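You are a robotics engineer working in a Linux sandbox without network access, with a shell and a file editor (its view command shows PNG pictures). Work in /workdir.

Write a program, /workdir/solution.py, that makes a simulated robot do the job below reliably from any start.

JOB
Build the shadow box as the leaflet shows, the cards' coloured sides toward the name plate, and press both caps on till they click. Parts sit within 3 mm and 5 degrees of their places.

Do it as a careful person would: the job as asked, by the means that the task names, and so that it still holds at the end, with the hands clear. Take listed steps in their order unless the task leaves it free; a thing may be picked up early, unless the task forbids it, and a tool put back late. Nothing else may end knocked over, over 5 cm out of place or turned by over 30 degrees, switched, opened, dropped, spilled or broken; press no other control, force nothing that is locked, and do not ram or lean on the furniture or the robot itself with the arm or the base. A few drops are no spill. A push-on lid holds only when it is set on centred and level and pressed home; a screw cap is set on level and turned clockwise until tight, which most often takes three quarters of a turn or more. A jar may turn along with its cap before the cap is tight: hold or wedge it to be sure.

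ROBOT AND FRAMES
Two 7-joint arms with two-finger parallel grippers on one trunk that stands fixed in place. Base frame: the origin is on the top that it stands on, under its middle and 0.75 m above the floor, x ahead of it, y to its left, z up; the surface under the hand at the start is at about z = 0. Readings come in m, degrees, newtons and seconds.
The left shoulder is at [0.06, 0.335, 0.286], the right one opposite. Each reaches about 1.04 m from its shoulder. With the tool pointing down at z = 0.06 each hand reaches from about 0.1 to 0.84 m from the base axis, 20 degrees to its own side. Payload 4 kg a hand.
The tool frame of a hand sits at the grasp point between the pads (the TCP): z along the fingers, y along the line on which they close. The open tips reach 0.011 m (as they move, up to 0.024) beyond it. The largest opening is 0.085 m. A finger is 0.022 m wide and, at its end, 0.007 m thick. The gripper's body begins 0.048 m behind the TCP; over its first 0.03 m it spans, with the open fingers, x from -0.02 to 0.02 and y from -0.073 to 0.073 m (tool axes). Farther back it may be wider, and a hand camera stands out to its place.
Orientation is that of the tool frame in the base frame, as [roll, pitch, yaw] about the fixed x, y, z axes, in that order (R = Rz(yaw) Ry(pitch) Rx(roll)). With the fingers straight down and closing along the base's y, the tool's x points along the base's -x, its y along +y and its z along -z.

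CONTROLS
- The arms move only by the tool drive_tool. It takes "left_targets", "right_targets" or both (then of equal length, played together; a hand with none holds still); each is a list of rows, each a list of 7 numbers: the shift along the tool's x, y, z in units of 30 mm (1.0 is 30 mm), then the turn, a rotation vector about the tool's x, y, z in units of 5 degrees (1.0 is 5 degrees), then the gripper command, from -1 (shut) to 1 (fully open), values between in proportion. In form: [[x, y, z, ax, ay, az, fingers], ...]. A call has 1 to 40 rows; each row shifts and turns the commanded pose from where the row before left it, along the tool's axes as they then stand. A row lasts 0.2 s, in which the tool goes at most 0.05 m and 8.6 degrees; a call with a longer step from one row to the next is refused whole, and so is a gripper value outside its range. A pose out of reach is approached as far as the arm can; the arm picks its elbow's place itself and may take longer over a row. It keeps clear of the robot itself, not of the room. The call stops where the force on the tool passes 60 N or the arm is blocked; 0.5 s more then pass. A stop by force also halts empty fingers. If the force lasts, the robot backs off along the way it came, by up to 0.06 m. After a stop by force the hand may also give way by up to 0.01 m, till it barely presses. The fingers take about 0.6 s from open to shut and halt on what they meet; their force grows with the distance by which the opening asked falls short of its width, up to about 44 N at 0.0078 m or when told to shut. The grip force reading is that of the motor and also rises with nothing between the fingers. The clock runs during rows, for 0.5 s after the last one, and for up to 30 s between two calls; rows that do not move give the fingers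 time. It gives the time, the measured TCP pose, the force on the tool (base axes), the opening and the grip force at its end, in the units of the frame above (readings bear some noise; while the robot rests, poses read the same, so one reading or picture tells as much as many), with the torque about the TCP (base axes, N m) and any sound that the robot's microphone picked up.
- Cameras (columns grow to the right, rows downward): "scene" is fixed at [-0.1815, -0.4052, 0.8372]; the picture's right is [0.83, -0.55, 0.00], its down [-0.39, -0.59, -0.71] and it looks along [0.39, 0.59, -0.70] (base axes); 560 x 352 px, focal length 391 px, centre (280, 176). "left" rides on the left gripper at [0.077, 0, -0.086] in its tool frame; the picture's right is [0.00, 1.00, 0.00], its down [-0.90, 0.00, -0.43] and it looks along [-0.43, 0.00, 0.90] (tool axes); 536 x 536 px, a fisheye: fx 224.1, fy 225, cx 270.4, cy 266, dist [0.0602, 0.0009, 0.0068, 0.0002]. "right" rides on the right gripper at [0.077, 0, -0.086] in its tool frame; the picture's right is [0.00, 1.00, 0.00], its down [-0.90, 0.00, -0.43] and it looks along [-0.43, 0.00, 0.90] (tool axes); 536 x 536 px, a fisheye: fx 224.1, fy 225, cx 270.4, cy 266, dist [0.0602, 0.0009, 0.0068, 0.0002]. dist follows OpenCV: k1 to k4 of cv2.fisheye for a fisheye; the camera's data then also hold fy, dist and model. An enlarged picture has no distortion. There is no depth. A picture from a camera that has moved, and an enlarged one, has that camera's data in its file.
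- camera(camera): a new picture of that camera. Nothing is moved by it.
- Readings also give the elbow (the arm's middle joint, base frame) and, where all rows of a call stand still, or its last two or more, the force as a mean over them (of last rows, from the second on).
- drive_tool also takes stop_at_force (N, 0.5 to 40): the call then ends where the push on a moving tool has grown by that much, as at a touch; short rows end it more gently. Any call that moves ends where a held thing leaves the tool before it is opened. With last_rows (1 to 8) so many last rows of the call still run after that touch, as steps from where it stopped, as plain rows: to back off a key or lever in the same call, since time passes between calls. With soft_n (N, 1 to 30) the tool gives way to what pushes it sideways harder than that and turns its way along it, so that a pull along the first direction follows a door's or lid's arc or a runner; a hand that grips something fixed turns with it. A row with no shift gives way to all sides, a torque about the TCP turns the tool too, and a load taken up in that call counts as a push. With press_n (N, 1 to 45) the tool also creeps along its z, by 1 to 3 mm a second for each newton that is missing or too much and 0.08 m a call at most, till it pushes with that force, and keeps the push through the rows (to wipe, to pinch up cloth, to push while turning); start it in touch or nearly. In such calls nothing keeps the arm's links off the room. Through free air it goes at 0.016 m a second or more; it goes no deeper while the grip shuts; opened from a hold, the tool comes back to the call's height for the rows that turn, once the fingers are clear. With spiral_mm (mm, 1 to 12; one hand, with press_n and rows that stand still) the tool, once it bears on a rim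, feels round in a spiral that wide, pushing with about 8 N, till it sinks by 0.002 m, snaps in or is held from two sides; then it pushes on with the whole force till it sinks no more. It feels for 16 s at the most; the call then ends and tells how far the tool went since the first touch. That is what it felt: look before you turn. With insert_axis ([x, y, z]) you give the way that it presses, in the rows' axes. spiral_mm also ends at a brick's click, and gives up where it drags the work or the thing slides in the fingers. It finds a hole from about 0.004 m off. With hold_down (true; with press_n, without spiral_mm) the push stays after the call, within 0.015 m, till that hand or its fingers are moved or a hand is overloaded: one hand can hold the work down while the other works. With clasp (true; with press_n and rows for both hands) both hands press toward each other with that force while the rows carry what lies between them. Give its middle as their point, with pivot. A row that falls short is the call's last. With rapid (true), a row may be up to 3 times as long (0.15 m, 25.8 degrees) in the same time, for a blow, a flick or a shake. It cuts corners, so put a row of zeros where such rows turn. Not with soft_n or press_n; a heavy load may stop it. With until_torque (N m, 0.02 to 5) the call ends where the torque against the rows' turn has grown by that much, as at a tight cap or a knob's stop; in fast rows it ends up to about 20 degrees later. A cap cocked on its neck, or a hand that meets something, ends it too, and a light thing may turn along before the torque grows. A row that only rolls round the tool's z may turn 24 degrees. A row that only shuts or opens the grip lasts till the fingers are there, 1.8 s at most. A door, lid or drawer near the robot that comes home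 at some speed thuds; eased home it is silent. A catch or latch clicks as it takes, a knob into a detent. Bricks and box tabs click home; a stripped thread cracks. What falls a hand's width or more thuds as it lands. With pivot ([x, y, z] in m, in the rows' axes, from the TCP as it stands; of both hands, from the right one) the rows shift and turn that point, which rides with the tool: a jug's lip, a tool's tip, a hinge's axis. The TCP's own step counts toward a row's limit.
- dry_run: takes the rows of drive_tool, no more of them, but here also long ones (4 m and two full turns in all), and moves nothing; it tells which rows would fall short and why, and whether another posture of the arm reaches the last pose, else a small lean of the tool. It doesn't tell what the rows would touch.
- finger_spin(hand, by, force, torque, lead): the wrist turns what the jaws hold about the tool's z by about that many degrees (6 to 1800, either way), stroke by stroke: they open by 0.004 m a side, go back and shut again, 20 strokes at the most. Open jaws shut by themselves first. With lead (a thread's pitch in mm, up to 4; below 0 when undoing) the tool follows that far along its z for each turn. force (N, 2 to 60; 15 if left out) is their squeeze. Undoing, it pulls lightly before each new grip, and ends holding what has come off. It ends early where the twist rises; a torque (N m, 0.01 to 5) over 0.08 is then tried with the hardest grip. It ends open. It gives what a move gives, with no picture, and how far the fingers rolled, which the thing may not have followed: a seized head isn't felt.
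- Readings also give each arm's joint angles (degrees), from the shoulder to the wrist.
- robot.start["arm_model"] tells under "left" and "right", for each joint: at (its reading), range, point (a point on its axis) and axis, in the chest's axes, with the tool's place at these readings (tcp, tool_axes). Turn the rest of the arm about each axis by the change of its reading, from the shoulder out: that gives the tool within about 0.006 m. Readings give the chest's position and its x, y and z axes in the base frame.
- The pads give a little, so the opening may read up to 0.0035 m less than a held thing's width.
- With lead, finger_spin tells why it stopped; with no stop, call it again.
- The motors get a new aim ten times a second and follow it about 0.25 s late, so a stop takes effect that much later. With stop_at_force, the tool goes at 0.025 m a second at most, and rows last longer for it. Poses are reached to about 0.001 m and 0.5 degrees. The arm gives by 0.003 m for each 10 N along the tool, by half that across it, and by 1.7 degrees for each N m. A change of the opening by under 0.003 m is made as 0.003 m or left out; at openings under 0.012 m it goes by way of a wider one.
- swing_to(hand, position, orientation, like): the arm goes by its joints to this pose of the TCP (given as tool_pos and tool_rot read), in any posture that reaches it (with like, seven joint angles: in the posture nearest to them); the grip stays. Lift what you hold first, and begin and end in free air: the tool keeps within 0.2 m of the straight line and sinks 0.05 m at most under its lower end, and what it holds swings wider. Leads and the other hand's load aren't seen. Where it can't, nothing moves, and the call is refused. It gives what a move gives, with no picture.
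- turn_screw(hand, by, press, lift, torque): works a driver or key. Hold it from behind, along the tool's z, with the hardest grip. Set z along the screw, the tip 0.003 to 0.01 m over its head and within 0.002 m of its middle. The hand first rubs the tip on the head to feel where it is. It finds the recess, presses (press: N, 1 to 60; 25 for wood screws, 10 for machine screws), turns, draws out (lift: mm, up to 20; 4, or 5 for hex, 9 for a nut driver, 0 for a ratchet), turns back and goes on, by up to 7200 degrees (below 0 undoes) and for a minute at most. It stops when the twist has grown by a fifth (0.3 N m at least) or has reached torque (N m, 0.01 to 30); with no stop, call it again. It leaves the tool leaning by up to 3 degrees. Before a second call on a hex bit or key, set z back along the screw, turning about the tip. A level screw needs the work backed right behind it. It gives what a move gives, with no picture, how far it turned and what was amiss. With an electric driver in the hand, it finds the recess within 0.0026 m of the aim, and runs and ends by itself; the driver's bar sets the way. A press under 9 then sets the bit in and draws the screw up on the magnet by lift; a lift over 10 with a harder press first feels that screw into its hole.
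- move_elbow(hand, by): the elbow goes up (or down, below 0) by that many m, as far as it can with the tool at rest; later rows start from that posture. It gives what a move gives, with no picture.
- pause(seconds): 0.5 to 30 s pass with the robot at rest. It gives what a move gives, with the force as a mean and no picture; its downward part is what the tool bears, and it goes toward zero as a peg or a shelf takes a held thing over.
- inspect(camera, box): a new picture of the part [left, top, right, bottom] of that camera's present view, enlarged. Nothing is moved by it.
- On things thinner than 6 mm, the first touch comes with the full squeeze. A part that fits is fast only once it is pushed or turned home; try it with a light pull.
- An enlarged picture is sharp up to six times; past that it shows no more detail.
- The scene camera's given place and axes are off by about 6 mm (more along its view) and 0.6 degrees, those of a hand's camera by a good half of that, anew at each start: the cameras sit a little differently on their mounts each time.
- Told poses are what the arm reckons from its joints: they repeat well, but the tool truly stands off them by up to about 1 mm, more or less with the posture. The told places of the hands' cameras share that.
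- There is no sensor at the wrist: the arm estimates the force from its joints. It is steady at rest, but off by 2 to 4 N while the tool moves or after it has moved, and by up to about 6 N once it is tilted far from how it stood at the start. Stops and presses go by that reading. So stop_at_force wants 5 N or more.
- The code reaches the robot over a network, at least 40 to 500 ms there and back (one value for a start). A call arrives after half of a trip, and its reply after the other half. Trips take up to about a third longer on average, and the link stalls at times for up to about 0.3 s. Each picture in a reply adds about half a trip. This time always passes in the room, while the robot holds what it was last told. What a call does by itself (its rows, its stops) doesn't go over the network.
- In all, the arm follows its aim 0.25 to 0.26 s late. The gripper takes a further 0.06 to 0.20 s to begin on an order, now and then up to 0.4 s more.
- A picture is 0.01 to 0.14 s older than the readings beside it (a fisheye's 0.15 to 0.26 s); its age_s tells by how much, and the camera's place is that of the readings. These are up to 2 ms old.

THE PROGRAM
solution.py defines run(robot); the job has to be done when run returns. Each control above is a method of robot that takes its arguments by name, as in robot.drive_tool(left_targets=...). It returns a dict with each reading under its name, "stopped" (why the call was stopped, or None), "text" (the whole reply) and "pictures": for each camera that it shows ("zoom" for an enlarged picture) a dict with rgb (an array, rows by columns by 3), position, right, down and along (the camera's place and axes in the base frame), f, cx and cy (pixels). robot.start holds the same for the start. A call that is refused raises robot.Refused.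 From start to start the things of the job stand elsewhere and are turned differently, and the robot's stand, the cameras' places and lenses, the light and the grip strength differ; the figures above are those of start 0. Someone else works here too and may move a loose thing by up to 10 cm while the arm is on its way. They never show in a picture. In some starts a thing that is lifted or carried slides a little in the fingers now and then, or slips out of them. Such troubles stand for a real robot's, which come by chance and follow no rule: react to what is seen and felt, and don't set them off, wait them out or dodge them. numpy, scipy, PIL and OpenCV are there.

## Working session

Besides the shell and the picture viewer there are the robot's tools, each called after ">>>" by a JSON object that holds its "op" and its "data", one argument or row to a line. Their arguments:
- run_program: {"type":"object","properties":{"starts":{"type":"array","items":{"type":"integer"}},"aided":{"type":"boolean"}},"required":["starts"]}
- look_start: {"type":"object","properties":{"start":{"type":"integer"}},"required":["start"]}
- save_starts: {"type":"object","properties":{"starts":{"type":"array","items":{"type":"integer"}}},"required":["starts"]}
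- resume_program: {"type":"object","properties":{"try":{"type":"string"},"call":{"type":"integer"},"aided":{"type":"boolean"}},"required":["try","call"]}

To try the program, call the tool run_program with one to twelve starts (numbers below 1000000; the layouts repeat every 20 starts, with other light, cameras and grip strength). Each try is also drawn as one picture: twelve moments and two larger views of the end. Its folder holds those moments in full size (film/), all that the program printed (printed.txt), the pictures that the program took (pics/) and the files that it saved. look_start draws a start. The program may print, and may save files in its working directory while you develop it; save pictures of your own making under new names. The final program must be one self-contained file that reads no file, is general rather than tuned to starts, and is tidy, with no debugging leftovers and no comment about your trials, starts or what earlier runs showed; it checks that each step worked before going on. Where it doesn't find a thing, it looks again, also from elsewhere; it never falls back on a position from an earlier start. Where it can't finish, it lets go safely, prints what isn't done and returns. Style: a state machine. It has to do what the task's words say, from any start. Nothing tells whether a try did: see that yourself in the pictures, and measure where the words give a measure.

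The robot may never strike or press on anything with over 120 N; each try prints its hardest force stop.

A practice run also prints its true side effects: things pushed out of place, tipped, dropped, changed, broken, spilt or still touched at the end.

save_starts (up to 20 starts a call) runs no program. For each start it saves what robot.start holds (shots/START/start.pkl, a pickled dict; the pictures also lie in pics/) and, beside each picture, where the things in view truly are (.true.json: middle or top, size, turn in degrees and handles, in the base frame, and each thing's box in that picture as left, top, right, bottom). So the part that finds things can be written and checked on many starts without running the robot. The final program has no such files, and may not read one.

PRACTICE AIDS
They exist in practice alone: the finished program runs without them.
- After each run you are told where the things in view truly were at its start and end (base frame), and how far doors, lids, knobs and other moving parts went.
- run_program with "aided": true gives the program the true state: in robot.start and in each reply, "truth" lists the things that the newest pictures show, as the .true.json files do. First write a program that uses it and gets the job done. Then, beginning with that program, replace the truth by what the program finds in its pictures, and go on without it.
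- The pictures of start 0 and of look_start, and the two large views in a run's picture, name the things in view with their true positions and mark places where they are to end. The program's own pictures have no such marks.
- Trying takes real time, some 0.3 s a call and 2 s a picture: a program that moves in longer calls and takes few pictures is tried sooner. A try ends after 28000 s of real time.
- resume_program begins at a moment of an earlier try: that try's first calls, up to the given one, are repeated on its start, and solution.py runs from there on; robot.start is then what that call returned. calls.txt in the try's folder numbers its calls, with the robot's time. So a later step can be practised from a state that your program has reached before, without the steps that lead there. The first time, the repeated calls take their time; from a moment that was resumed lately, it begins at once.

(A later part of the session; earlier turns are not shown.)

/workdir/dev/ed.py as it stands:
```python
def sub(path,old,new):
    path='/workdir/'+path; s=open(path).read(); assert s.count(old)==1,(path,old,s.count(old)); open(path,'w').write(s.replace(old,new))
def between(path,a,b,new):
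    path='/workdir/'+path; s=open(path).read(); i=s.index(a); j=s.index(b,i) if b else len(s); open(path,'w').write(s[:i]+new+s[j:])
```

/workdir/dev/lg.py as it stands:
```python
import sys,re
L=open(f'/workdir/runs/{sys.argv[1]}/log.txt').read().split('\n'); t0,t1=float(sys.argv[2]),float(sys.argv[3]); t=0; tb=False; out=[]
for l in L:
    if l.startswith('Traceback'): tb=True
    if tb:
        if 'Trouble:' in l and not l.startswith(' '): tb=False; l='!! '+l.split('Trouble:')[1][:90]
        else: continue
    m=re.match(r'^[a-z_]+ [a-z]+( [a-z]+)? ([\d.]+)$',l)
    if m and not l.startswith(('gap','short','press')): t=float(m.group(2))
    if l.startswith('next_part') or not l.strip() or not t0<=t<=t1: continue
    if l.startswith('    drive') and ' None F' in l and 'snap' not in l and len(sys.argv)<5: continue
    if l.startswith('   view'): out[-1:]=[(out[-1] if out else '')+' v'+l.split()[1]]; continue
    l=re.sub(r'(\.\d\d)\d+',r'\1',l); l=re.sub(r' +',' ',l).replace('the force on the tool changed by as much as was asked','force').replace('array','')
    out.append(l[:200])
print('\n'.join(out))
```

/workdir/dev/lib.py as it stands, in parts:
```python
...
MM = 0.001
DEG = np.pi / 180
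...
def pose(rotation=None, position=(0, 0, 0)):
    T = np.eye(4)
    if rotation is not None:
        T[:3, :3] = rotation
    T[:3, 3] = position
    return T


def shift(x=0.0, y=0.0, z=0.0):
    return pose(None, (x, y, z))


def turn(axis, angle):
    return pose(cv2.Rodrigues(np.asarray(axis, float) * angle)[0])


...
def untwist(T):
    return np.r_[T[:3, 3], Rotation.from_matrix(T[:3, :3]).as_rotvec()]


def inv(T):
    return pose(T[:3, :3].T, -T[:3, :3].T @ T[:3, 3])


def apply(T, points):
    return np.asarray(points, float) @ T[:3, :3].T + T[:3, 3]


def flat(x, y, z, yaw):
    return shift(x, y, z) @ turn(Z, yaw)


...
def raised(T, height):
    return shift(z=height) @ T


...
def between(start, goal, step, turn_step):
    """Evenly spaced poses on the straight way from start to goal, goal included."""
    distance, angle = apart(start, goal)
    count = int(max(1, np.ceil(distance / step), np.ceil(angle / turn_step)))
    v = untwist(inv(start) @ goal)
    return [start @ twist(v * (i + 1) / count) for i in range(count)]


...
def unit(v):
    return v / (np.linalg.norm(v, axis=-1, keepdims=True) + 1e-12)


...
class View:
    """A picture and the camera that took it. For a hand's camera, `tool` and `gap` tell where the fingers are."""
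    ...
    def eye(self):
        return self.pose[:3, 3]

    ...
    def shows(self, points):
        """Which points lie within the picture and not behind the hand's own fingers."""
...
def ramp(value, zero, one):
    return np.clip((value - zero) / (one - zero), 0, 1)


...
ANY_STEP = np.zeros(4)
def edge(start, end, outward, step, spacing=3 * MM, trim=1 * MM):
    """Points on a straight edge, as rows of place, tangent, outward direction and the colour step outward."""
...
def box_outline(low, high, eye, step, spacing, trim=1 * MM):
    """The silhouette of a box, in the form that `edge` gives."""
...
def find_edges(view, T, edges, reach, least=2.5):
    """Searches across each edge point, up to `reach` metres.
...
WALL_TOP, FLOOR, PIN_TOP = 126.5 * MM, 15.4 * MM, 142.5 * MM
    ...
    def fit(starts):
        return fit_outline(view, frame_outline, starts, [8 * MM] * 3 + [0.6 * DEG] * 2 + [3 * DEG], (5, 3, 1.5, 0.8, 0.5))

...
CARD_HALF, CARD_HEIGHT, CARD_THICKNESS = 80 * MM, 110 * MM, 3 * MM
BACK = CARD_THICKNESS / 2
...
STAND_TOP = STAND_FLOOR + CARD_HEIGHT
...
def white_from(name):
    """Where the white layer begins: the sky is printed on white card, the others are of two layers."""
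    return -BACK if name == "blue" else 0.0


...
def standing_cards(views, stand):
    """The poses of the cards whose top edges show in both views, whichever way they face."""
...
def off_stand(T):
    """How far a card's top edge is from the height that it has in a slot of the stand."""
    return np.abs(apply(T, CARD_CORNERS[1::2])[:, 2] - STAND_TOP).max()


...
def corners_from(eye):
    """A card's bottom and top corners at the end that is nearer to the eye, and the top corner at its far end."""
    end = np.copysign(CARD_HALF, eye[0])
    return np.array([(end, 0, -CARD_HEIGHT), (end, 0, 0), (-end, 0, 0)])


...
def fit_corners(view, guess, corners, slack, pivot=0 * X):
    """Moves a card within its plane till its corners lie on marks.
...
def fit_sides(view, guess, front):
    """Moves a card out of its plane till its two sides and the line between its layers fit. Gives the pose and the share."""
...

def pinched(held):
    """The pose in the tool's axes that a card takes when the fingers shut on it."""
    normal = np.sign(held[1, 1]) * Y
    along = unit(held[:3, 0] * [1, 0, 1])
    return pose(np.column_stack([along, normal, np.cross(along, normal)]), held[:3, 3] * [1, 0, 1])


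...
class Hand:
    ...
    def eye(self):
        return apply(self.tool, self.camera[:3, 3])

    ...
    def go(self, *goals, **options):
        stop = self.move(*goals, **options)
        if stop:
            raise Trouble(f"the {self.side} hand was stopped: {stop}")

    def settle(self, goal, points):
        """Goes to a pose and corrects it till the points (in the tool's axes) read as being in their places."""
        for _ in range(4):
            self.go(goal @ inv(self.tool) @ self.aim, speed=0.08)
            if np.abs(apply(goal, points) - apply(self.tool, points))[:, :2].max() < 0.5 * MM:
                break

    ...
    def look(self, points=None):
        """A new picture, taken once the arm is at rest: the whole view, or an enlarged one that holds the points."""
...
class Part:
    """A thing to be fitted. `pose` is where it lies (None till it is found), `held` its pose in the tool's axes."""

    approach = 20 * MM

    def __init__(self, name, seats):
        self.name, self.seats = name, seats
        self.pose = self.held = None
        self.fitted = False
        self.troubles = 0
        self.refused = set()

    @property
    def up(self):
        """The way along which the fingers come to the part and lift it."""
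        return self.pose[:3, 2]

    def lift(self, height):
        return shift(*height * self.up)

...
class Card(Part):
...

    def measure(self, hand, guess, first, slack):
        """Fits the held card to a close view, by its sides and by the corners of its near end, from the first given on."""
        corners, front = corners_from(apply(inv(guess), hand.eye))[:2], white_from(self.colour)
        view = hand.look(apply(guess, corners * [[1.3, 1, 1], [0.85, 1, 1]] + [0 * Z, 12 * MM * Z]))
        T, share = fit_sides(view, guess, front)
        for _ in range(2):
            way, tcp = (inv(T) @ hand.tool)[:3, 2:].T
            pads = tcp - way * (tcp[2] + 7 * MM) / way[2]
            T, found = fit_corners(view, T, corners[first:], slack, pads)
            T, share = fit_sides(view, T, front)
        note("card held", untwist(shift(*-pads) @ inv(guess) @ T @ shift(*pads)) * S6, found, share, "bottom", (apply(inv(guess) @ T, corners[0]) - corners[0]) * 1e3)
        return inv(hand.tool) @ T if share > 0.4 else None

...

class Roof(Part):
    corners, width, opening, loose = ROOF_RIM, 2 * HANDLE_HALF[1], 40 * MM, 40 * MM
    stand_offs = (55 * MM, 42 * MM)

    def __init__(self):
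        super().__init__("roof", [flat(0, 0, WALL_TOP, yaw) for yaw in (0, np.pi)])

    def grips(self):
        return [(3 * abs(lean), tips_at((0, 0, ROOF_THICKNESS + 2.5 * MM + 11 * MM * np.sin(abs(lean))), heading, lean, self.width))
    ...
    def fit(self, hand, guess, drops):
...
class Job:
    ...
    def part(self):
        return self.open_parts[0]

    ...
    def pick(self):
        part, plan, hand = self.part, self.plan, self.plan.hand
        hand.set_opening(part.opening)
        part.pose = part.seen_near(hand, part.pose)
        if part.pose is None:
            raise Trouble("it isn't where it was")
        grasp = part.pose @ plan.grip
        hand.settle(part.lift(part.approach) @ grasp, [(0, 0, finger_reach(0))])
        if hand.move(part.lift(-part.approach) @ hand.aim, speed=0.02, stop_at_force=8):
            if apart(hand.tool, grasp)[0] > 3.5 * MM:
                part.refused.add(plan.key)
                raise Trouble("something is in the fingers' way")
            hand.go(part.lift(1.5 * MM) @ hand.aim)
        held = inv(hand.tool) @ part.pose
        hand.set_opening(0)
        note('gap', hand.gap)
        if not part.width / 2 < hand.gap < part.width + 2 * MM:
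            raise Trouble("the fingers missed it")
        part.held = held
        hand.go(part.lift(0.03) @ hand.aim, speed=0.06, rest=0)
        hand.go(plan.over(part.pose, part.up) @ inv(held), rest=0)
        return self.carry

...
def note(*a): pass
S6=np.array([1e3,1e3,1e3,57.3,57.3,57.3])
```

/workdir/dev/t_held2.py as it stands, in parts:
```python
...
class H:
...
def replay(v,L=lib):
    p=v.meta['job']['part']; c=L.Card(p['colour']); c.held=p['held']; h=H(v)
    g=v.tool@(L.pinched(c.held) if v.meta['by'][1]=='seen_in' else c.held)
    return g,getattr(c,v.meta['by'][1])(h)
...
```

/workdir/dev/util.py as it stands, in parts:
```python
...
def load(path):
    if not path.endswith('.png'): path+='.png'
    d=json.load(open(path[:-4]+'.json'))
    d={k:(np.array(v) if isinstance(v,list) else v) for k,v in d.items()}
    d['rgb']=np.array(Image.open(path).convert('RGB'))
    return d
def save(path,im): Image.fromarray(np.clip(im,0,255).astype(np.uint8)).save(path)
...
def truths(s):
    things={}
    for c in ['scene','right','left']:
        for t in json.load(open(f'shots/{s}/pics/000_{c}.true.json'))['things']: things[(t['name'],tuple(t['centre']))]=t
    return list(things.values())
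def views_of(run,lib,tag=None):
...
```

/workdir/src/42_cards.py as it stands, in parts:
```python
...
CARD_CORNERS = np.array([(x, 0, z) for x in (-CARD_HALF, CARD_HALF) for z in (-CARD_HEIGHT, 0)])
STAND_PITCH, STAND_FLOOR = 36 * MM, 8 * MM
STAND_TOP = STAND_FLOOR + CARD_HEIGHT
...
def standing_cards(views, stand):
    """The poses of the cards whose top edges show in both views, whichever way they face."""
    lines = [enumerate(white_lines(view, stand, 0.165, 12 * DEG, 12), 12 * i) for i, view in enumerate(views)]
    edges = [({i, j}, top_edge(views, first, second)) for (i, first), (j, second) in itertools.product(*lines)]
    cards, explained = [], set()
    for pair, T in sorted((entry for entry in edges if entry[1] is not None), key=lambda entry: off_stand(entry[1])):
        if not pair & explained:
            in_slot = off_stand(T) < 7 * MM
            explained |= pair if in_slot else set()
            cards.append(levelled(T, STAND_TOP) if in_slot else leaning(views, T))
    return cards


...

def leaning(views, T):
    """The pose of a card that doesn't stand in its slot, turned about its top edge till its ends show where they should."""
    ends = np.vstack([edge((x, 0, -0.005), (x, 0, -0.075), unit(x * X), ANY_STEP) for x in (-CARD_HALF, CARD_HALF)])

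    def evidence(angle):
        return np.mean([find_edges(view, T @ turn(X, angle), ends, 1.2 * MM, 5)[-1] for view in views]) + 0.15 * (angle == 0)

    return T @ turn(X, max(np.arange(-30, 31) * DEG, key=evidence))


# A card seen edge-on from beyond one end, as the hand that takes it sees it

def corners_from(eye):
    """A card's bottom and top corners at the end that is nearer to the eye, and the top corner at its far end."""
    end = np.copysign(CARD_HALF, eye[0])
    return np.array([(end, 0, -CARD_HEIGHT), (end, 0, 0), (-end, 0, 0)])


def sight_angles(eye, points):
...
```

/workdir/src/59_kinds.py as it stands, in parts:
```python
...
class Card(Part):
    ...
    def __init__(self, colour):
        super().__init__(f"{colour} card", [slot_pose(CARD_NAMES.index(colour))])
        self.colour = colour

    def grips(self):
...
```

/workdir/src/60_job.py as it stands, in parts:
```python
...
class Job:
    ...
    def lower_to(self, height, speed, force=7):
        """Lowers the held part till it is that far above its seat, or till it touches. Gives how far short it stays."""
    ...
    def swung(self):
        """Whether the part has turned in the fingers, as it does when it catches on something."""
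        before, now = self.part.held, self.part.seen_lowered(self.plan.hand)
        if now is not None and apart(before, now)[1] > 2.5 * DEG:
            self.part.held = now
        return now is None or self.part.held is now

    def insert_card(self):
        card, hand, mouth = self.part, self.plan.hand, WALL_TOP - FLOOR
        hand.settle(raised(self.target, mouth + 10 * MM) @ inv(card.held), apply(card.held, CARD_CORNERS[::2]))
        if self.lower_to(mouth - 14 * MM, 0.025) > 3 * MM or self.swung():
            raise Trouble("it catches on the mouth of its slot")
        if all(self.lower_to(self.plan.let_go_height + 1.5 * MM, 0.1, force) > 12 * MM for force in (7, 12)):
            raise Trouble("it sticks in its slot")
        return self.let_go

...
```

View /tmp/m.png

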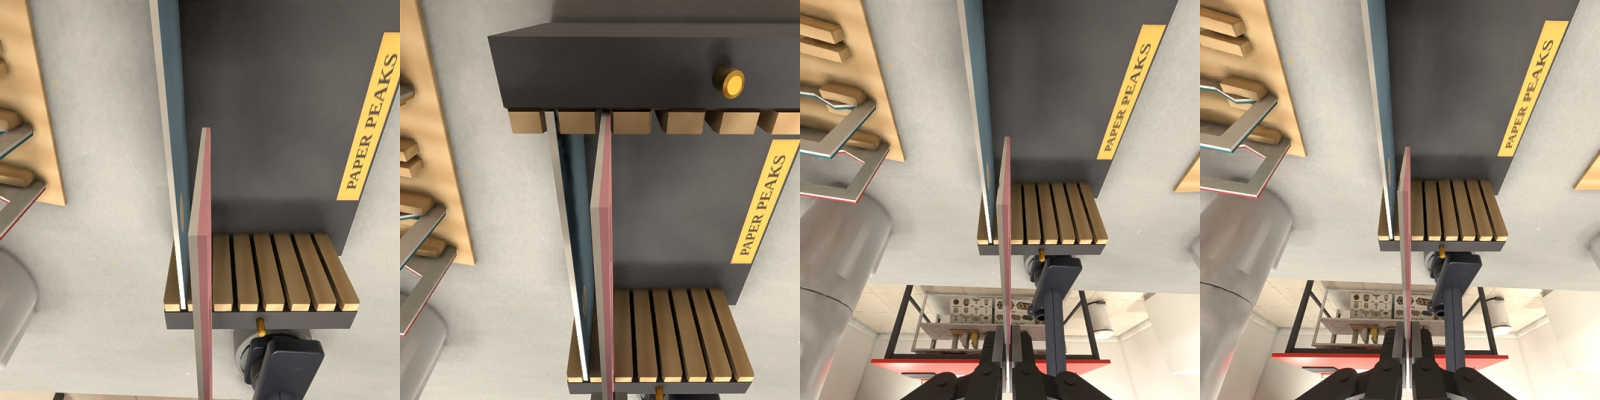

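```bash
cd /workdir && cp dev/lib.py dev/lib_old.py && python - <<'E'
import sys; sys.path.insert(0,'dev')
from ed import *
sub('src/42_cards.py','''def pinched(held):''','''def pads_on(tool, T):
    """The point of a held card about which it swings between the pads, in the card's axes."""
    way, tcp = (inv(T) @ tool)[:3, 2:].T
    return tcp - way * (tcp[2] + 7 * MM) / way[2]


def fit_held(view, guess, front, corners, slack, slips):
    """Fits a held card by its sides and corners, starting from each of the slips (mm down, degrees of swing).

    The first slip is the likeliest, and no card slides up. Gives the pose and the share of its sides that fits.
    """
    pads, fits = pads_on(view.tool, guess), []
    for drop, swing in slips:
        T, share = fit_sides(view, guess @ shift(*pads - drop * MM * Z) @ turn(Y, swing * DEG) @ shift(*-pads), front)
        for _ in range(2):
            T, found = fit_corners(view, T, corners, slack, pads_on(view.tool, T))
            T, share = fit_sides(view, T, front)
        rise = apply(inv(guess) @ T, pads)[2] - pads[2]
        fits.append((share + 0.05 * found.sum() - 0.06 * bool(fits) - 0.3 * ramp(rise, 2 * MM, 10 * MM), T, share))
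    return max(fits, key=lambda fit: fit[0])[1:]


def pinched(held):''')
between('src/59_kinds.py','    def measure(self, hand, guess','class Roof','''    def measure(self, hand, guess, first, slack, slips):
        """Fits the held card to a close view of its near end, by the corners from the first given on."""
        corners = corners_from(apply(inv(guess), hand.eye))[:2]
        view = hand.look(apply(guess, corners * [[1.35, 1, 1], [0.85, 1, 1]] + [0 * Z, 12 * MM * Z]))
        T, share = fit_held(view, guess, white_from(self.colour), corners[first:], slack, slips)
        note("card held", untwist(shift(*-pads_on(hand.tool, guess)) @ inv(guess) @ T @ shift(*pads_on(hand.tool, guess))) * S6, share, "bottom", (apply(inv(guess) @ T, corners[0]) - corners[0]) * 1e3)
        return inv(hand.tool) @ T if share > 0.65 else None

    def seen_in(self, hand):
        """The part's pose in the tool's axes, or None if it doesn't show in the fingers."""
        slips = [(0, 0), (6, 0), (12, 0), (3, 8), (3, -8), (10, 8), (10, -8), (3, 16), (3, -16)]
        return self.measure(hand, hand.tool @ pinched(self.grasped), 0, (0.5 * MM, 5 * MM, 4 * DEG), slips)

    def seen_lowered(self, hand):
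        """The same, for a part that has been lowered into the frame."""
        return self.measure(hand, hand.tool @ self.held, 1, (0.5 * MM, 1.5 * MM, 5 * DEG), [(0, 0)])


''')
sub('src/59_kinds.py','''    """A thing to be fitted. `pose` is where it lies (None till it is found), `held` its pose in the tool's axes."""''','''    """A thing to be fitted.

    `pose` is where it lies (None till it is found). `grasped` is its pose in the tool's axes as it was taken, `held` as it is now.
    """''')
sub('src/59_kinds.py','self.pose = self.held = None','self.pose = self.grasped = self.held = None')
sub('src/60_job.py','        part.held = held\n        hand.go(part.lift(0.03)','        part.grasped = part.held = held\n        hand.go(part.lift(0.03)')
E
sh dev/mklib.sh
cat > dev/t_multi2.py <<'E'
import sys,pickle,time; sys.path.insert(0,'dev')
from t_width import *
import lib_old
k=int(sys.argv[1]); runs=sorted({d['run'] for d in D})[k::2]
for run in runs:
  for d in [d for d in D if d['run']==run]:
    p=d['meta']['job']['part']
    if d['first']: grasped=p['held']
    v=view(d); c=lib.Card(p['colour']); c.held=p['held']; c.grasped=grasped; log=[]; lib.note=lambda *a: log.append(a)
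    by=d['meta']['by'][1]
    t=time.time(); h=getattr(c,by)(H(v)); t=time.time()-t
    g,h0=replay(v,lib_old)
    b=corners_from(apply(inv(g),v.eye))[0]
    diff=None if h is None or h0 is None else (apply(inv(h0)@h,b)-b)*1e3
    if diff is None or abs(diff[0])>0.4 or abs(diff[2])>1 or log[0][2]<0.8:
        print(run,d['i'],by,p['colour'],'t %.1f'%t,log[0][1][[0,2,4]],'share %.2f'%log[0][2],'diff',diff,flush=True)
E
(python dev/t_multi2.py 0 > /tmp/a.txt 2>&1 & python dev/t_multi2.py 1 > /tmp/b.txt 2>&1; wait); cat /tmp/a.txt /tmp/b.txt
```

```text
021_start49 28 seen_in pink t 1.1 [ 0.01 -7.69  3.93] share 0.95 diff [ -3.07   0.39 -19.66]
021_start49 29 seen_lowered pink t 0.1 [ -0.05   0.57 -10.46] share 0.53 diff None
021_start49 31 seen_in pink t 1.0 [ 0.15 -7.42  3.89] share 0.86 diff [-25.97   0.23 -31.43]
021_start49 33 seen_in pink t 1.1 [ 0.17 -7.47  4.68] share 0.85 diff [-29.45   0.24 -33.86]
021_start49 35 seen_in pink t 1.1 [ -0.66 -10.15   5.5 ] share 0.86 diff [-31.78   0.22 -36.67]
021_start49 37 seen_in pink t 1.2 [-0.   -8.59  5.99] share 0.86 diff [-31.97   0.19 -35.85]
021_start49 39 seen_in pink t 1.2 [ 0.18 -8.15  6.12] share 0.86 diff [-32.08   0.24 -35.63]
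021_start49 41 seen_in pink t 1.1 [ -0.74 -11.04   6.84] share 0.86 diff [-34.9    0.27 -38.97]
021_start49 43 seen_in pink t 1.2 [ -0.81 -11.67   7.56] share 0.86 diff [-36.6    0.31 -40.25]
021_start60 40 seen_in red t 0.8 [ 0.03  1.71 -1.25] share 0.75 diff [0. 0. 0.]
```

```bash
cd /workdir && grep -n "grasped\|def fit_held\|def pads_on" src/*.py && wc -l /tmp/a.txt /tmp/b.txt; for r in 017_start1 017_start8 019_start27 019_start37 021_start70 021_start63; do echo == $r; grep -n "^edge" runs/$r/log.txt | awk -F'[][]' '{split($2,a," "); if (a[3]>3||a[3]<-3) print $0}' | cut -c1-150; done
```

```text
src/42_cards.py:227:def pads_on(tool, T):
src/42_cards.py:233:def fit_held(view, guess, front, corners, slack, slips):
src/59_kinds.py:8:    `pose` is where it lies (None till it is found). `grasped` is its pose in the tool's axes as it was taken, `held` as it is now.
src/59_kinds.py:15:        self.pose = self.grasped = self.held = None
src/59_kinds.py:108:        return self.measure(hand, hand.tool @ pinched(self.grasped), 0, (0.5 * MM, 5 * MM, 4 * DEG), slips)
src/60_job.py:236:        part.grasped = part.held = held
  0 /tmp/a.txt
 10 /tmp/b.txt
 10 total
== 017_start1
39:edge [-1.33 68.34 10.28  3.   -0.53 -0.41] [6.1  4.88 4.88 4.88 0.66 4.6  4.88]
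43:edge [ -5.58  40.25 -11.06 -10.     0.56   0.02] [4.51 3.95 1.36 3.6  4.75 4.53 2.61]
147:edge [-2.19 66.21 15.78 22.   -0.63 -0.33] [4.19 3.13 3.13 3.13 0.45 3.13 3.13]
== 017_start8
49:edge [ -5.61 -64.38  16.32   0.     0.    -0.6 ] [3.07 4.29 4.43 4.43 1.13 3.53 4.43]
137:edge [-45.65  65.2   18.46  23.    -0.68  -0.52] [4.09 2.63 2.52 2.88 3.29 2.83 1.36]
143:edge [ -5.77 -63.83  17.57   0.     0.    -0.4 ] [5.   3.59 3.64 4.21 0.64 4.47 2.87]
206:edge [  3.3  -63.79  18.46 -22.     0.69  -0.53] [4.56 2.81 4.56 4.56 1.28 4.56 2.87]
== 019_start27
40:edge [ -4.89  39.24  -8.83 -11.    -0.02   0.2 ] [4.9  4.7  0.72 3.52 4.94 4.94 3.17]
52:edge [ -7.47 -93.14  24.45   0.    -0.45   0.47] [4.3  1.43 2.02 0.71 2.7  2.7  2.4 ]
90:edge [-7.65 58.76 34.38  4.    0.77  0.26] [7.68 4.82 6.04 5.71 1.92 5.73 3.34]
== 019_start37
43:edge [-5.82 93.66 22.6  29.    0.46 -0.05] [4.42 3.8  4.38 4.38 4.38 3.22 3.27]
51:edge [ -4.55 -68.49   8.37  -7.     0.01  -0.2 ] [5.   4.35 4.35 4.35 0.21 3.31 4.35]
53:edge [ -5.   -40.06 -10.93   8.    -0.51   0.01] [5.   3.93 0.97 3.37 4.23 5.   3.15]
193:edge [ -7.58 -64.83  15.92 -24.     0.61  -0.33] [4.4  3.37 4.8  4.8  0.76 4.8  3.78]
== 021_start70
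85:edge [-4.4  67.14 12.93 -0.   -0.   -0.  ] [0.52 5.04 5.9  5.9  5.9  5.9  5.82]
== 021_start63
155:edge [-22.81   5.56  -7.85  26.53  -9.18  -3.9 ] [2.4  0.34 2.69 2.69 2.69 2.69 0.97]
191:edge [-132.59   70.91   13.34   25.83    5.24    2.89] [0.96 4.64 4.64 4.64 4.64 4.1  4.64]
```

```bash
cd /workdir && python dev/lg.py 021_start70 100 260 | cut -c1-170 | head -90; cat dev/t_survey.py | head -40
```

```text
find_cards blue card 105.6 v10
 search (0.57, ([275. , 272.5]), -102) (0.54, ([277.5, 287.5]), 80) (0.52, ([272.5, 257.5]), 80) (0.52, ([310., 265.]), -102) (0.49, ([240., 280.]), 78) (0.49, ([312.5, 2
 search (0.61, ([275. , 272.5]), -101) v12 v13 v14
edge [ -0.5 -35.91 0. 0. 0. 0. ] [2.92 0.12 2.97 2.62 2.97 2.97 1.96] v15
edge [ -1.41 -71.51 0. 0. 0. 0. ] [2.81 2.51 2.81 2.81 2.81 0.41 3.22] v16
edge [-1.35 0.48 0. 0. 0. -0.09] [3.36 2.99 3.36 3.58 3.58 3.58 0.86] v17
edge [ -1.15 108.25 0. 0. 0. 0.34] [0.22 4.8 4.87 4.87 4.87 4.87 5.38] v18
edge [-1.15 72.9 0. 0. 0. 0.25] [5. 4.49 4.76 4.87 0.91 4.54 2.49] v19
edge [ -0.33 -106.95 0. 0. 0. -0.16] [3.49 1.36 1.73 0.37 2.5 2.5 2.51] v20
edge [-1.59 37.02 0. 0. 0. -0.17] [5. 3.64 0.05 3.36 5. 4.81 3.11]
reach blue card 141.6
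 make_plans 6 [('left', ([-28. , -0. , 1. , -0. , -0. , 180.01]), -174, 0, 0.04, np.float64(0.00))]
pick blue card 150.2 v21
card read [ 0. -0.13 0. 0. 0. -0.02] [0.16 6.81 7.08 7.08 7.08 7.08 3.23]
card seen [-0.13 -0.13 0.11 -0. -0.05 -0.02] [ True True]
gap 0.00
 drive left {} stopped in row 4 (left hand): the held thing left the tool; the commanded pose is now the F [-0.6 -0.7 -2.1] gap 0.0 err [ 0.23 -0.71 14.96 -0.2 0. -0. ] 
!! the left hand was stopped: stopped in row 4 (left hand): the held thing left the tool; th
look_again blue card 163.8
find_cards blue card 167.4 v22 v23 v24
edge [ -0.85 -35.42 0. 0. 0. 0. ] [2.94 0.44 2.94 2.34 2.94 2.94 2.27] v25
edge [ -0.35 -70.8 0. 0. 0. 0. ] [2.81 1.66 2.81 2.81 2.81 1.12 3. ] v26
edge [ -0.71 -106.2 0. 0. 0. 0. ] [4.1 1.38 1.7 0.11 2.5 2.5 2.62] v27
edge [-1. 36.6 0. 0. 0. 0. ] [6.43 4.87 0.18 3.4 5. 4.64 3.06] v28
edge [-0.85 0.71 0. 0. 0. -0.1 ] [4.15 2.65 2.6 4.14 4.15 4.15 0.25] v29
edge [-4.4 67.14 12.93 -0. -0. -0. ] [0.52 5.04 5.9 5.9 5.9 5.9 5.82]
reach blue card 188.9
 make_plans 6 [('left', ([-28. , -0. , 10. , -0. , -0. , 180.01]), 6, 0, 0.04, np.float64(0.0))]
pick blue card 207.2 v30
card read [ 0. -0.21 0. -0. 0. -0.03] [0.09 6.6 6.6 6.6 6.6 6.6 6.6 ]
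card seen [ 0.13 -0.21 -0.33 0. 0.16 -0.03] [ True True]
gap 0.00
!! the fingers missed it
look_again blue card 217.8
find_cards blue card 222.7 v31 v32 v33
edge [-1. 36.84 0. 0. 0. 0. ] [4.59 4.37 4.78 4.78 0.8 4.78 5.4 ] v34
edge [ -1. -35.4 0. 0. 0. -0.4] [2.08 2.78 2.94 2.94 2.94 2.94 0.52] v35
edge [-3.5 72.09 0. 0. 0. 0. ] [0.25 6.21 6.6 6.6 6.6 6.16 6.39] v36
edge [ -1.43 -107.31 0. 0. 0. 0. ] [2.76 2.56 2.56 2.56 2.56 0.19 3.07] v37
edge [ -1.43 -71.71 0. 0. 0. -0.2 ] [2.62 0.14 2.94 2.69 2.94 2.94 2.22] v38
edge [-1.65 0.97 0. 0. 0. -0.1 ] [4.7 3.35 0.22 2.33 3.53 3.53 2.12] v39
edge [ -2.08 -143.64 0. 0. 0. 0.19] [4.05 1.37 1.62 0.05 2.5 2.5 2.65]
reach blue card 246.6
 make_plans 6 [('left', ([-28. , -0. , 1. , -0. , -0. , 180.01]), -174, 0, 0.04, np.float64(0.00))]
import sys,pickle,time,os; sys.path.insert(0,'dev')
from util import *; import lib; from lib import *
np.set_printoptions(suppress=True,linewidth=200,precision=1)
for run in sys.argv[1:]:
    s=int(run.split('start')[1])%20; TR=truths(s); g=lambda n:[t for t in TR if n in t['name']]
    st=g('card stand')[0]; stand=flat(*st['centre'][:2],STAND_TOP,st['yaw']*DEG+0.02)@shift(0.004,0.007)
    true={n:(lambda t:flat(*t['centre'][:2],STAND_TOP,t['yaw']*DEG))([t for t in g(n+' ') if 'card' in t['name']][0]) for n in CARD_NAMES}
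    V=views_of(run,lib); idx=[i for i,v in enumerate(V) if v.tag in('find_cards','survey') and v.dist is None]
    for a,b in list(zip(idx[::2],idx[1::2]))[:3]:
        views=[V[a],V[b]]; t0=time.time(); E=top_edges(views,stand); t1=time.time(); R=[read_card(views,e) for e in E]
        misses=np.array([m for m,_ in R]); out=[]
        for r,c in zip(*linear_sum_assignment(np.minimum(misses,3.5))):
            if misses[r,c]<3:
                d=untwist(inv(true[CARD_NAMES[c]])@R[r][1][c])*S6
                out.append(f"{CARD_NAMES[c][:3]} {misses[r,c]:.1f}"+(f" {d}" if np.abs(d).max()>2.5 else f" [{d[0]:.1f}]"))
        print(run[5:],a,len(E),' | '.join(out),f'{t1-t0:.1f}+{time.time()-t1:.1f}s')
```

```bash
cd /workdir && cat > dev/t_lean.py <<'E'
import sys,pickle,time,os; sys.path.insert(0,'dev')
from util import *; import lib; from lib import *
np.set_printoptions(suppress=True,linewidth=220,precision=1)
cases=[]
for run in ['017_start1','017_start8','019_start27','019_start37','021_start70','021_start63']:
    V=views_of('runs/'+run,lib)
    s=int(run.split('start')[1])%20; TR=truths(s); st=[t for t in TR if 'card stand' in t['name']][0]
    stand=flat(*st['centre'][:2],STAND_TOP,st['yaw']*DEG)
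    idx=[i for i,v in enumerate(V) if v.tag=='find_cards' and v.dist is None and v.focal[0]<800]
    for a,b in zip(idx,idx[1:]):
        if b!=a+1 or np.linalg.norm(V[a].eye-V[b].eye)<0.05 or V[a].eye[2]>0.43: continue
        views=[V[a],V[b]]; got=[]
        lib.leaning=lambda views,T: (got.append(T),T)[1]
        cards=lib.standing_cards(views,stand)
        for T in got:
            print(run,a,b,untwist(inv(stand)@T)*S6,'others',np.sort([(inv(stand)@C)[1,3]*1e3 for C in cards if off_stand(C)<MM]))
            near=[v for v in V[b+1:] if v.tag=='pick'][:1]
            cases.append((run,a,[(v.file,v.meta) for v in views+near],T,stand,[C for C in cards if off_stand(C)<MM]))
pickle.dump(cases,open('/tmp/lean.pkl','wb'))
print(st)
E
python dev/t_lean.py
```

```text
021_start70 22 23 [-3.2 67.3 13.7 -0.   0.   0. ] others [-106.   -70.5  -35.2    1.1   36.8]
021_start63 54 55 [ 0.4  2.5  5.6 -0.1  4.5  1.5] others [-106.3  -70.7]
{'name': 'card stand', 'centre': [0.278, 0.304, 0.015], 'size': [0.18, 0.25, 0.03], 'yaw': -83.0, 'tilt': 0, 'foot_top_z': [0.0, 0.03], 'box': [141, 18, 307, 187]}
```

```bash
cd /workdir && python - <<'E'
import sys; sys.path.insert(0,'dev')
from util import *; import lib
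for run in ['017_start1','019_start37','021_start63']:
    V=views_of('runs/'+run,lib)
    print(run,[(i,int(v.focal[0]),round(v.eye[2],2)) for i,v in enumerate(V) if v.tag=='find_cards'][:60])
E
```

```text
017_start1 [(10, 224, np.float64(0.5)), (11, 520, np.float64(0.5)), (12, 399, np.float64(0.39)), (13, 405, np.float64(0.39)), (14, 1331, np.float64(0.39)), (15, 1340, np.float64(0.39)), (16, 1354, np.float64(0.39)), (17, 1329, np.float64(0.39)), (18, 1327, np.float64(0.39)), (19, 1343, np.float64(0.39)), (20, 1338, np.float64(0.39)), (21, 1345, np.float64(0.39)), (22, 1336, np.float64(0.39)), (38, 367, np.float64(0.39)), (39, 399, np.float64(0.39)), (40, 1333, np.float64(0.39)), (41, 1333, np.float64(0.39)), (42, 1345, np.float64(0.39)), (43, 1336, np.float64(0.39)), (44, 1325, np.float64(0.39)), (45, 1324, np.float64(0.39))]
019_start37 [(10, 224, np.float64(0.5)), (11, 437, np.float64(0.5)), (12, 397, np.float64(0.39)), (13, 429, np.float64(0.39)), (14, 1343, np.float64(0.39)), (15, 1340, np.float64(0.39)), (16, 1345, np.float64(0.39)), (17, 1336, np.float64(0.39)), (18, 1343, np.float64(0.39)), (19, 1331, np.float64(0.39)), (20, 1338, np.float64(0.39)), (21, 1327, np.float64(0.39)), (22, 1331, np.float64(0.39)), (23, 1340, np.float64(0.39)), (45, 366, np.float64(0.39)), (46, 417, np.float64(0.39)), (47, 1338, np.float64(0.39)), (48, 1325, np.float64(0.39)), (49, 1333, np.float64(0.39)), (50, 1324, np.float64(0.39))]
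021_start63 [(10, 224, np.float64(0.5)), (11, 438, np.float64(0.5)), (12, 402, np.float64(0.39)), (13, 370, np.float64(0.39)), (14, 1340, np.float64(0.39)), (15, 1325, np.float64(0.39)), (16, 1343, np.float64(0.39)), (17, 1333, np.float64(0.39)), (18, 1325, np.float64(0.39)), (19, 1345, np.float64(0.39)), (20, 1334, np.float64(0.39)), (27, 369, np.float64(0.39)), (28, 402, np.float64(0.39)), (29, 1333, np.float64(0.39)), (30, 1341, np.float64(0.39)), (31, 1325, np.float64(0.39)), (32, 1334, np.float64(0.39)), (33, 1325, np.float64(0.39)), (34, 224, np.float64(0.5)), (35, 418, np.float64(0.5)), (36, 370, np.float64(0.39)), (37, 401, np.float64(0.39)), (38, 1343, np.float64(0.39)), (39, 1340, np.float64(0.39)), (40, 1320, np.float64(0.39)), (41, 1331, np.float64(0.39)), (42, 1347, np.float64(0.39)), (43, 224, np.float64(0.49)), (44, 349, np.float64(0.49)), (45, 368, np.float64(0.39)), (46, 402, np.float64(0.39)), (47, 1333, np.float64(0.39)), (48, 1329, np.float64(0.39)), (49, 1340, np.float64(0.39)), (50, 1325, np.float64(0.39)), (51, 1341, np.float64(0.39)), (52, 224, np.float64(0.49)), (53, 658, np.float64(0.49)), (54, 463, np.float64(0.39)), (55, 404, np.float64(0.39)), (56, 224, np.float64(0.5)), (57, 580, np.float64(0.5)), (58, 406, np.float64(0.39)), (59, 435, np.float64(0.39)), (60, 1340, np.float64(0.39)), (67, 407, np.float64(0.39)), (68, 435, np.float64(0.39)), (69, 1325, np.float64(0.39)), (70, 1322, np.float64(0.39)), (71, 224, np.float64(0.5)), (72, 421, np.float64(0.5)), (73, 401, np.float64(0.39)), (74, 370, np.float64(0.39)), (75, 1327, np.float64(0.39)), (76, 1336, np.float64(0.39)), (77, 1343, np.float64(0.39)), (78, 1334, np.float64(0.39)), (79, 1340, np.float64(0.39))]
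```

```bash
cd /workdir && cat > dev/t_lean.py <<'E'
import sys,pickle,time,os,glob; sys.path.insert(0,'dev')
from util import *; import lib; from lib import *
np.set_printoptions(suppress=True,linewidth=220,precision=1)
cases=[]
for run in sorted(glob.glob('runs/01[7-9]*')+glob.glob('runs/02*')):
    try: M=pickle.load(open(run+'/views.pkl','rb'))
    except Exception: continue
    hit=[i for i,m in enumerate(M) if m['tag']=='pick' and m.get('job') and 'colour' in m['job']['part'] and off_stand(m['job']['part']['pose'])>7*MM]
    if not hit: continue
    V=views_of(run,lib)
    for i in hit:
        sv=[j for j in range(i) if V[j].tag=='find_cards' and V[j].focal[0]<500 and V[j].eye[2]<0.43][-2:]
        P=M[i]['job']['part']['pose']; along=P[:3,0]; across=unit(np.cross(Z,along))
        T=pose(np.column_stack([along,across,np.cross(along,across)]),P[:3,3])
        print(run,i,sv,M[i]['job']['part']['colour'],'z',(T[2,3]-STAND_TOP)*1e3,'lean',untwist(inv(T)@P)[3]/DEG)
        cases.append((run[5:],M[i]['job']['part']['colour'],[(V[j].file,M[j]) for j in sv+[i]],T,P))
pickle.dump(cases,open('/tmp/lean.pkl','wb'))
ims=[np.vstack([cv2.resize(load(f)['rgb'],(300,300),interpolation=cv2.INTER_AREA) for f,m in c[2]]) for c in cases]
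save('/tmp/m.png',np.hstack(ims))
E
python dev/t_lean.py
```

```text
runs/021_start63 61 [58, 59] pink z -7.594137863198985 lean -27.004302631618902
runs/021_start70 30 [22, 23] blue z 12.925310073969937 lean 1.3639158151863253e-17
```

View /tmp/m.png

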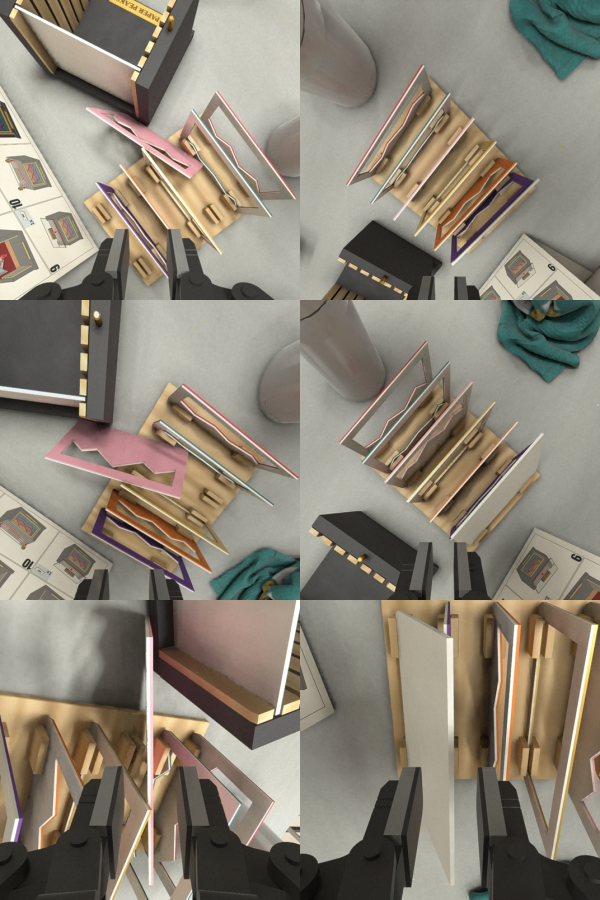

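```bash
cd /workdir && python - <<'E'
import sys,pickle; sys.path.insert(0,'dev')
import numpy as np
for run in ['017_start1','017_start8','019_start27','019_start37']:
    M=pickle.load(open('runs/'+run+'/views.pkl','rb'))
    for i,m in enumerate(M):
        if m['tag']=='pick':
            p=m['job']['part']; P=p['pose']; print(run,i,p.get('colour'),p['name'],P[2,3].round(4),np.degrees(np.arccos(P[2,2])).round(1)) if 'card' in p['name'] and abs(P[2,3]-0.118)>0.002 else None
E
grep -n -B3 -A12 "15.78" runs/017_start1/log.txt | cut -c1-160
```

```text
144-   view 44 left
145-edge [ 0.5  73.09  0.    0.    0.   -0.2 ] [5.   4.73 3.13 4.56 0.26 4.9  1.31]
146-   view 45 left
147:edge [-2.19 66.21 15.78 22.   -0.63 -0.33] [4.19 3.13 3.13 3.13 0.45 3.13 3.13]
148-reach orange card 213.7
149-    make_plans 6 [('left', array([28.,  0., 10., -0.,  0.,  0.]), 18, 0, 0.045, 0.0)]
150-pick orange card 226.3
151-   view 46 left
152-card read [ 0.   -0.    0.    0.    0.    0.06] [6.12 5.   0.05 3.43 5.   5.   3.1 ]
153-card seen [ 0.64  0.    0.18 -0.    0.09  0.06] [ True  True]
154-    drive left {'stop_at_force': 8} None F [-0.7 -0.3  3.6] gap 0.022 err [-0.14 -0.39  0.24  0.    0.09  0.03] 
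155-gap 0.0029
156-carry orange card 236.7
157-line_up orange card 239.4
158-   view 47 left
159-frame [0.19 0.27 0.   0.   0.   0.08] 0.9824561403508771
```

```bash
cd /workdir && cat > dev/t_lean2.py <<'E'
import sys,pickle; sys.path.insert(0,'dev')
from util import *; import lib; from lib import *
np.set_printoptions(suppress=True,linewidth=250,precision=0)
C=pickle.load(open('/tmp/lean.pkl','rb'))
A=np.arange(-40,41,2)
for run,name,vs,T,P in C:
    V=[View(load(f),m['pose'],m['tool'],m['gap']) for f,m in vs]
    print(run,name); print('      ',' '.join('%3d'%a for a in A))
    for v in V:
        for label,reach,least in(('old',1.2,5),('tight',0.6,4)):
            row=[]
            for a in A:
                TT=T@turn(X,a*DEG)
                if label=='old': ends=np.vstack([edge((x,0,-0.005),(x,0,-0.075),unit(x*X),ANY_STEP) for x in(-CARD_HALF,CARD_HALF)])
                else:
                    ends=box_outline((-CARD_HALF,-BACK,-CARD_HEIGHT),(CARD_HALF,BACK,0),apply(inv(TT),v.eye),ANY_STEP,2*MM); ends=ends[ends[:,5]!=0]
                ends=ends[v.shows(apply(TT,ends[:,:3]))]
                row.append(find_edges(v,TT,ends,reach*MM,least)[-1].mean() if len(ends) else 0)
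            print('%6s'%label,' '.join('%3d'%(100*r) for r in row))
E
python dev/t_lean2.py
```

```text
021_start63 pink
       -40 -38 -36 -34 -32 -30 -28 -26 -24 -22 -20 -18 -16 -14 -12 -10  -8  -6  -4  -2   0   2   4   6   8  10  12  14  16  18  20  22  24  26  28  30  32  34  36  38  40
   old  26  34  32  28  47  54  71 100  54  69  60  47  56  43  69  60  67  39  26  17  13  10  10   8   8  10  10   6   6  10   4  10  10  13  10  10   8  15   8  13  10
 tight  20  27  33  29  29  43  67  86  97  76  49  47  47  57  23  50  57  27  28  16  13  12  10  10  11  14  20  20  20  20  17  14  12  12  12  12  12  12  10  11  12
   old  21  32  32  50  52  52  58  69  58  17  10   0   0   0   0  10  13  13   6  10  13  15  13  21  47 100 100  60  41  30  17  13   8   6   4   4   4   2   0   0   0
 tight  22  21  30  39  43  49  50  50  68  34  19  13  10   9  13  13  13  13   7   4   8  10  14   0   2  15  57  30  28  13   9   5   3   6   2   1   1   0   0   0   2
   old  17  23  28  30  52  69  78 100 100  80  50  45  39  19  23  17  19  15  18  14  12  10   5   5  10  10  10  16  16  13  11  14  17  11   8   8   8   6   9   9   6
 tight  11  10  18  16  26  37  50  40  63  46  31  18  12  20  20  11  14  12  10   8   8   6   7   8  10  10  12  14  10  14   9   5  10   8   6   8   8   8   8   9   7
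021_start70 blue
       -40 -38 -36 -34 -32 -30 -28 -26 -24 -22 -20 -18 -16 -14 -12 -10  -8  -6  -4  -2   0   2   4   6   8  10  12  14  16  18  20  22  24  26  28  30  32  34  36  38  40
   old   6   8  13  15  21  28  39  63  76   0  91  52  45  60  47  43  15  13  13  13  56  52  39  34  28  23  30  21  17  19  26  28  17  21  17  15  17  13  15  13   6
 tight   4   4   6   8   9  10  16  27  69   0  50  29  49  30  43  42  33  17  24  63  60  43  34  32  24  20  32  38  33  28  25  30  32  30  29  30  26  30  23  29  29
   old   0   0   0   0   0   4   4   4   4   8  13  13  17  26  34  60  69  59 100  70  63  41  23  17  13   8   8   8   4   6   8   8  15  17  15  17  15  15  15  17  17
 tight   1   1   1   1   1   3   3   7   5  43   5   5   7   9  14  23  67 100  58  56  37  15  10  10   8  10  18  15  20  20  13  13  14  14  16  16  14  18  17  16  18
   old  13  18  20  28  37  40  46  63  71  56  41  30  19  23  26  32  41  65  93  50  84  50  39  15   8   4   2   2   4   5   8  11   5   2   2   6   9   6   9   9   3
 tight   7   8  14  19  19  21  29  39  52  74  21  17  12   8  10  17  18  26  40  50  25  15  16   7   4   3  14  29  19  11   3  10   9   4   4   9   7   4  12   7   5
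```

```bash
cd /workdir && python - <<'E'
import sys; sys.path.insert(0,'dev')
from ed import *
between('src/42_cards.py','def leaning(views, T):','# A card seen edge-on','''def leaning(views, T):
    """The pose of a card that doesn't stand in its slot, or None if no card can have that top edge.

    It is turned about that edge till it rests on the table, the stand or a clamp, and its ends show where they should.
    """
    ends = np.vstack([edge((x, 0, -0.005), (x, 0, -0.075), unit(x * X), ANY_STEP) for x in (-CARD_HALF, CARD_HALF)])

    def floating(T):
        return np.abs(apply(T, CARD_CORNERS)[:, 2].min() - np.array([0, STAND_FLOOR, CLAMP_TOP])).min() / (3 * MM)

    def evidence(T):
        return np.mean([find_edges(view, T, ends, 1.2 * MM, 5)[-1] for view in views]) - 0.3 * floating(T) ** 2

    poses = [T @ turn(X, angle) for angle in np.arange(-45, 46) * DEG]
    return max((T for T in poses if floating(T) < 1), key=evidence, default=None)


''')
sub('src/42_cards.py','STAND_PITCH, STAND_FLOOR = 36 * MM, 8 * MM','STAND_PITCH, STAND_FLOOR, CLAMP_TOP = 36 * MM, 8 * MM, 30 * MM')
sub('src/42_cards.py','''else leaning(views, T))
    return cards''','''else leaning(views, T))
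    return [T for T in cards if T is not None]''')
sub('src/60_job.py','''        card, hand, mouth = self.part, self.plan.hand, WALL_TOP - FLOOR
        hand.settle(raised(self.target, mouth + 10 * MM) @ inv(card.held), apply(card.held, CARD_CORNERS[::2]))
        if self.lower_to(mouth - 14 * MM, 0.025) > 3 * MM or self.swung():
''','''        """Lowers the card into the mouth of its slot, then all the way. One that keeps catching is tried a little aside."""
        card, hand, mouth = self.part, self.plan.hand, WALL_TOP - FLOOR
        aside = shift(x=(0, 0, MM, -MM)[card.catches % 4])
        hand.settle(raised(self.target @ aside, mouth + 10 * MM) @ inv(card.held), apply(card.held, CARD_CORNERS[::2]))
        if self.lower_to(mouth - 14 * MM, 0.025) > 3 * MM or self.swung():
            card.catches += 1
''')
sub('src/59_kinds.py','''        self.colour = colour
''','''        self.colour, self.catches = colour, 0
''')
E
sh dev/mklib.sh; python - <<'E'
import sys,pickle; sys.path.insert(0,'/workdir/dev')
import os; os.chdir('/workdir')
from util import *; from lib import *
for run,name,vs,T,P in pickle.load(open('/tmp/lean.pkl','rb')):
    V=[View(load(f),m['pose'],m['tool'],m['gap']) for f,m in vs]
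    print(run,name,untwist(inv(T)@leaning(V[:2],T))[3]/DEG)
E
dev/build.sh dev/debug.py dev/exp4.py; python dev/smoke.py 8 | tail -3; python dev/smoke.py 12 0.1 | tail -3; grep -n "^drive_tool\|" runs/021_start70/calls.txt | sed -n 1,3p; awk '{ if ($0 ~ /16[0-9]\./) print }' runs/021_start70/calls.txt | cut -c1-120 | head
```

```text
021_start63 pink -24.99999999997435
021_start70 blue -23.999999999975646
The shadow box is built, and both caps have clicked.
smoke ok 12
second cap: something is in the fingers' way
The shadow box is built, and both caps have clicked.
smoke ok 18
1:1 15.1 s swing_to
2:2 15.6 s dry_run
3:3 17.8 s drive_tool
85 160.7 s drive_tool
86 162.2 s drive_tool
87 163.8 s drive_tool
88 165.7 s drive_tool
89 167.4 s drive_tool
90 167.8 s dry_run
```

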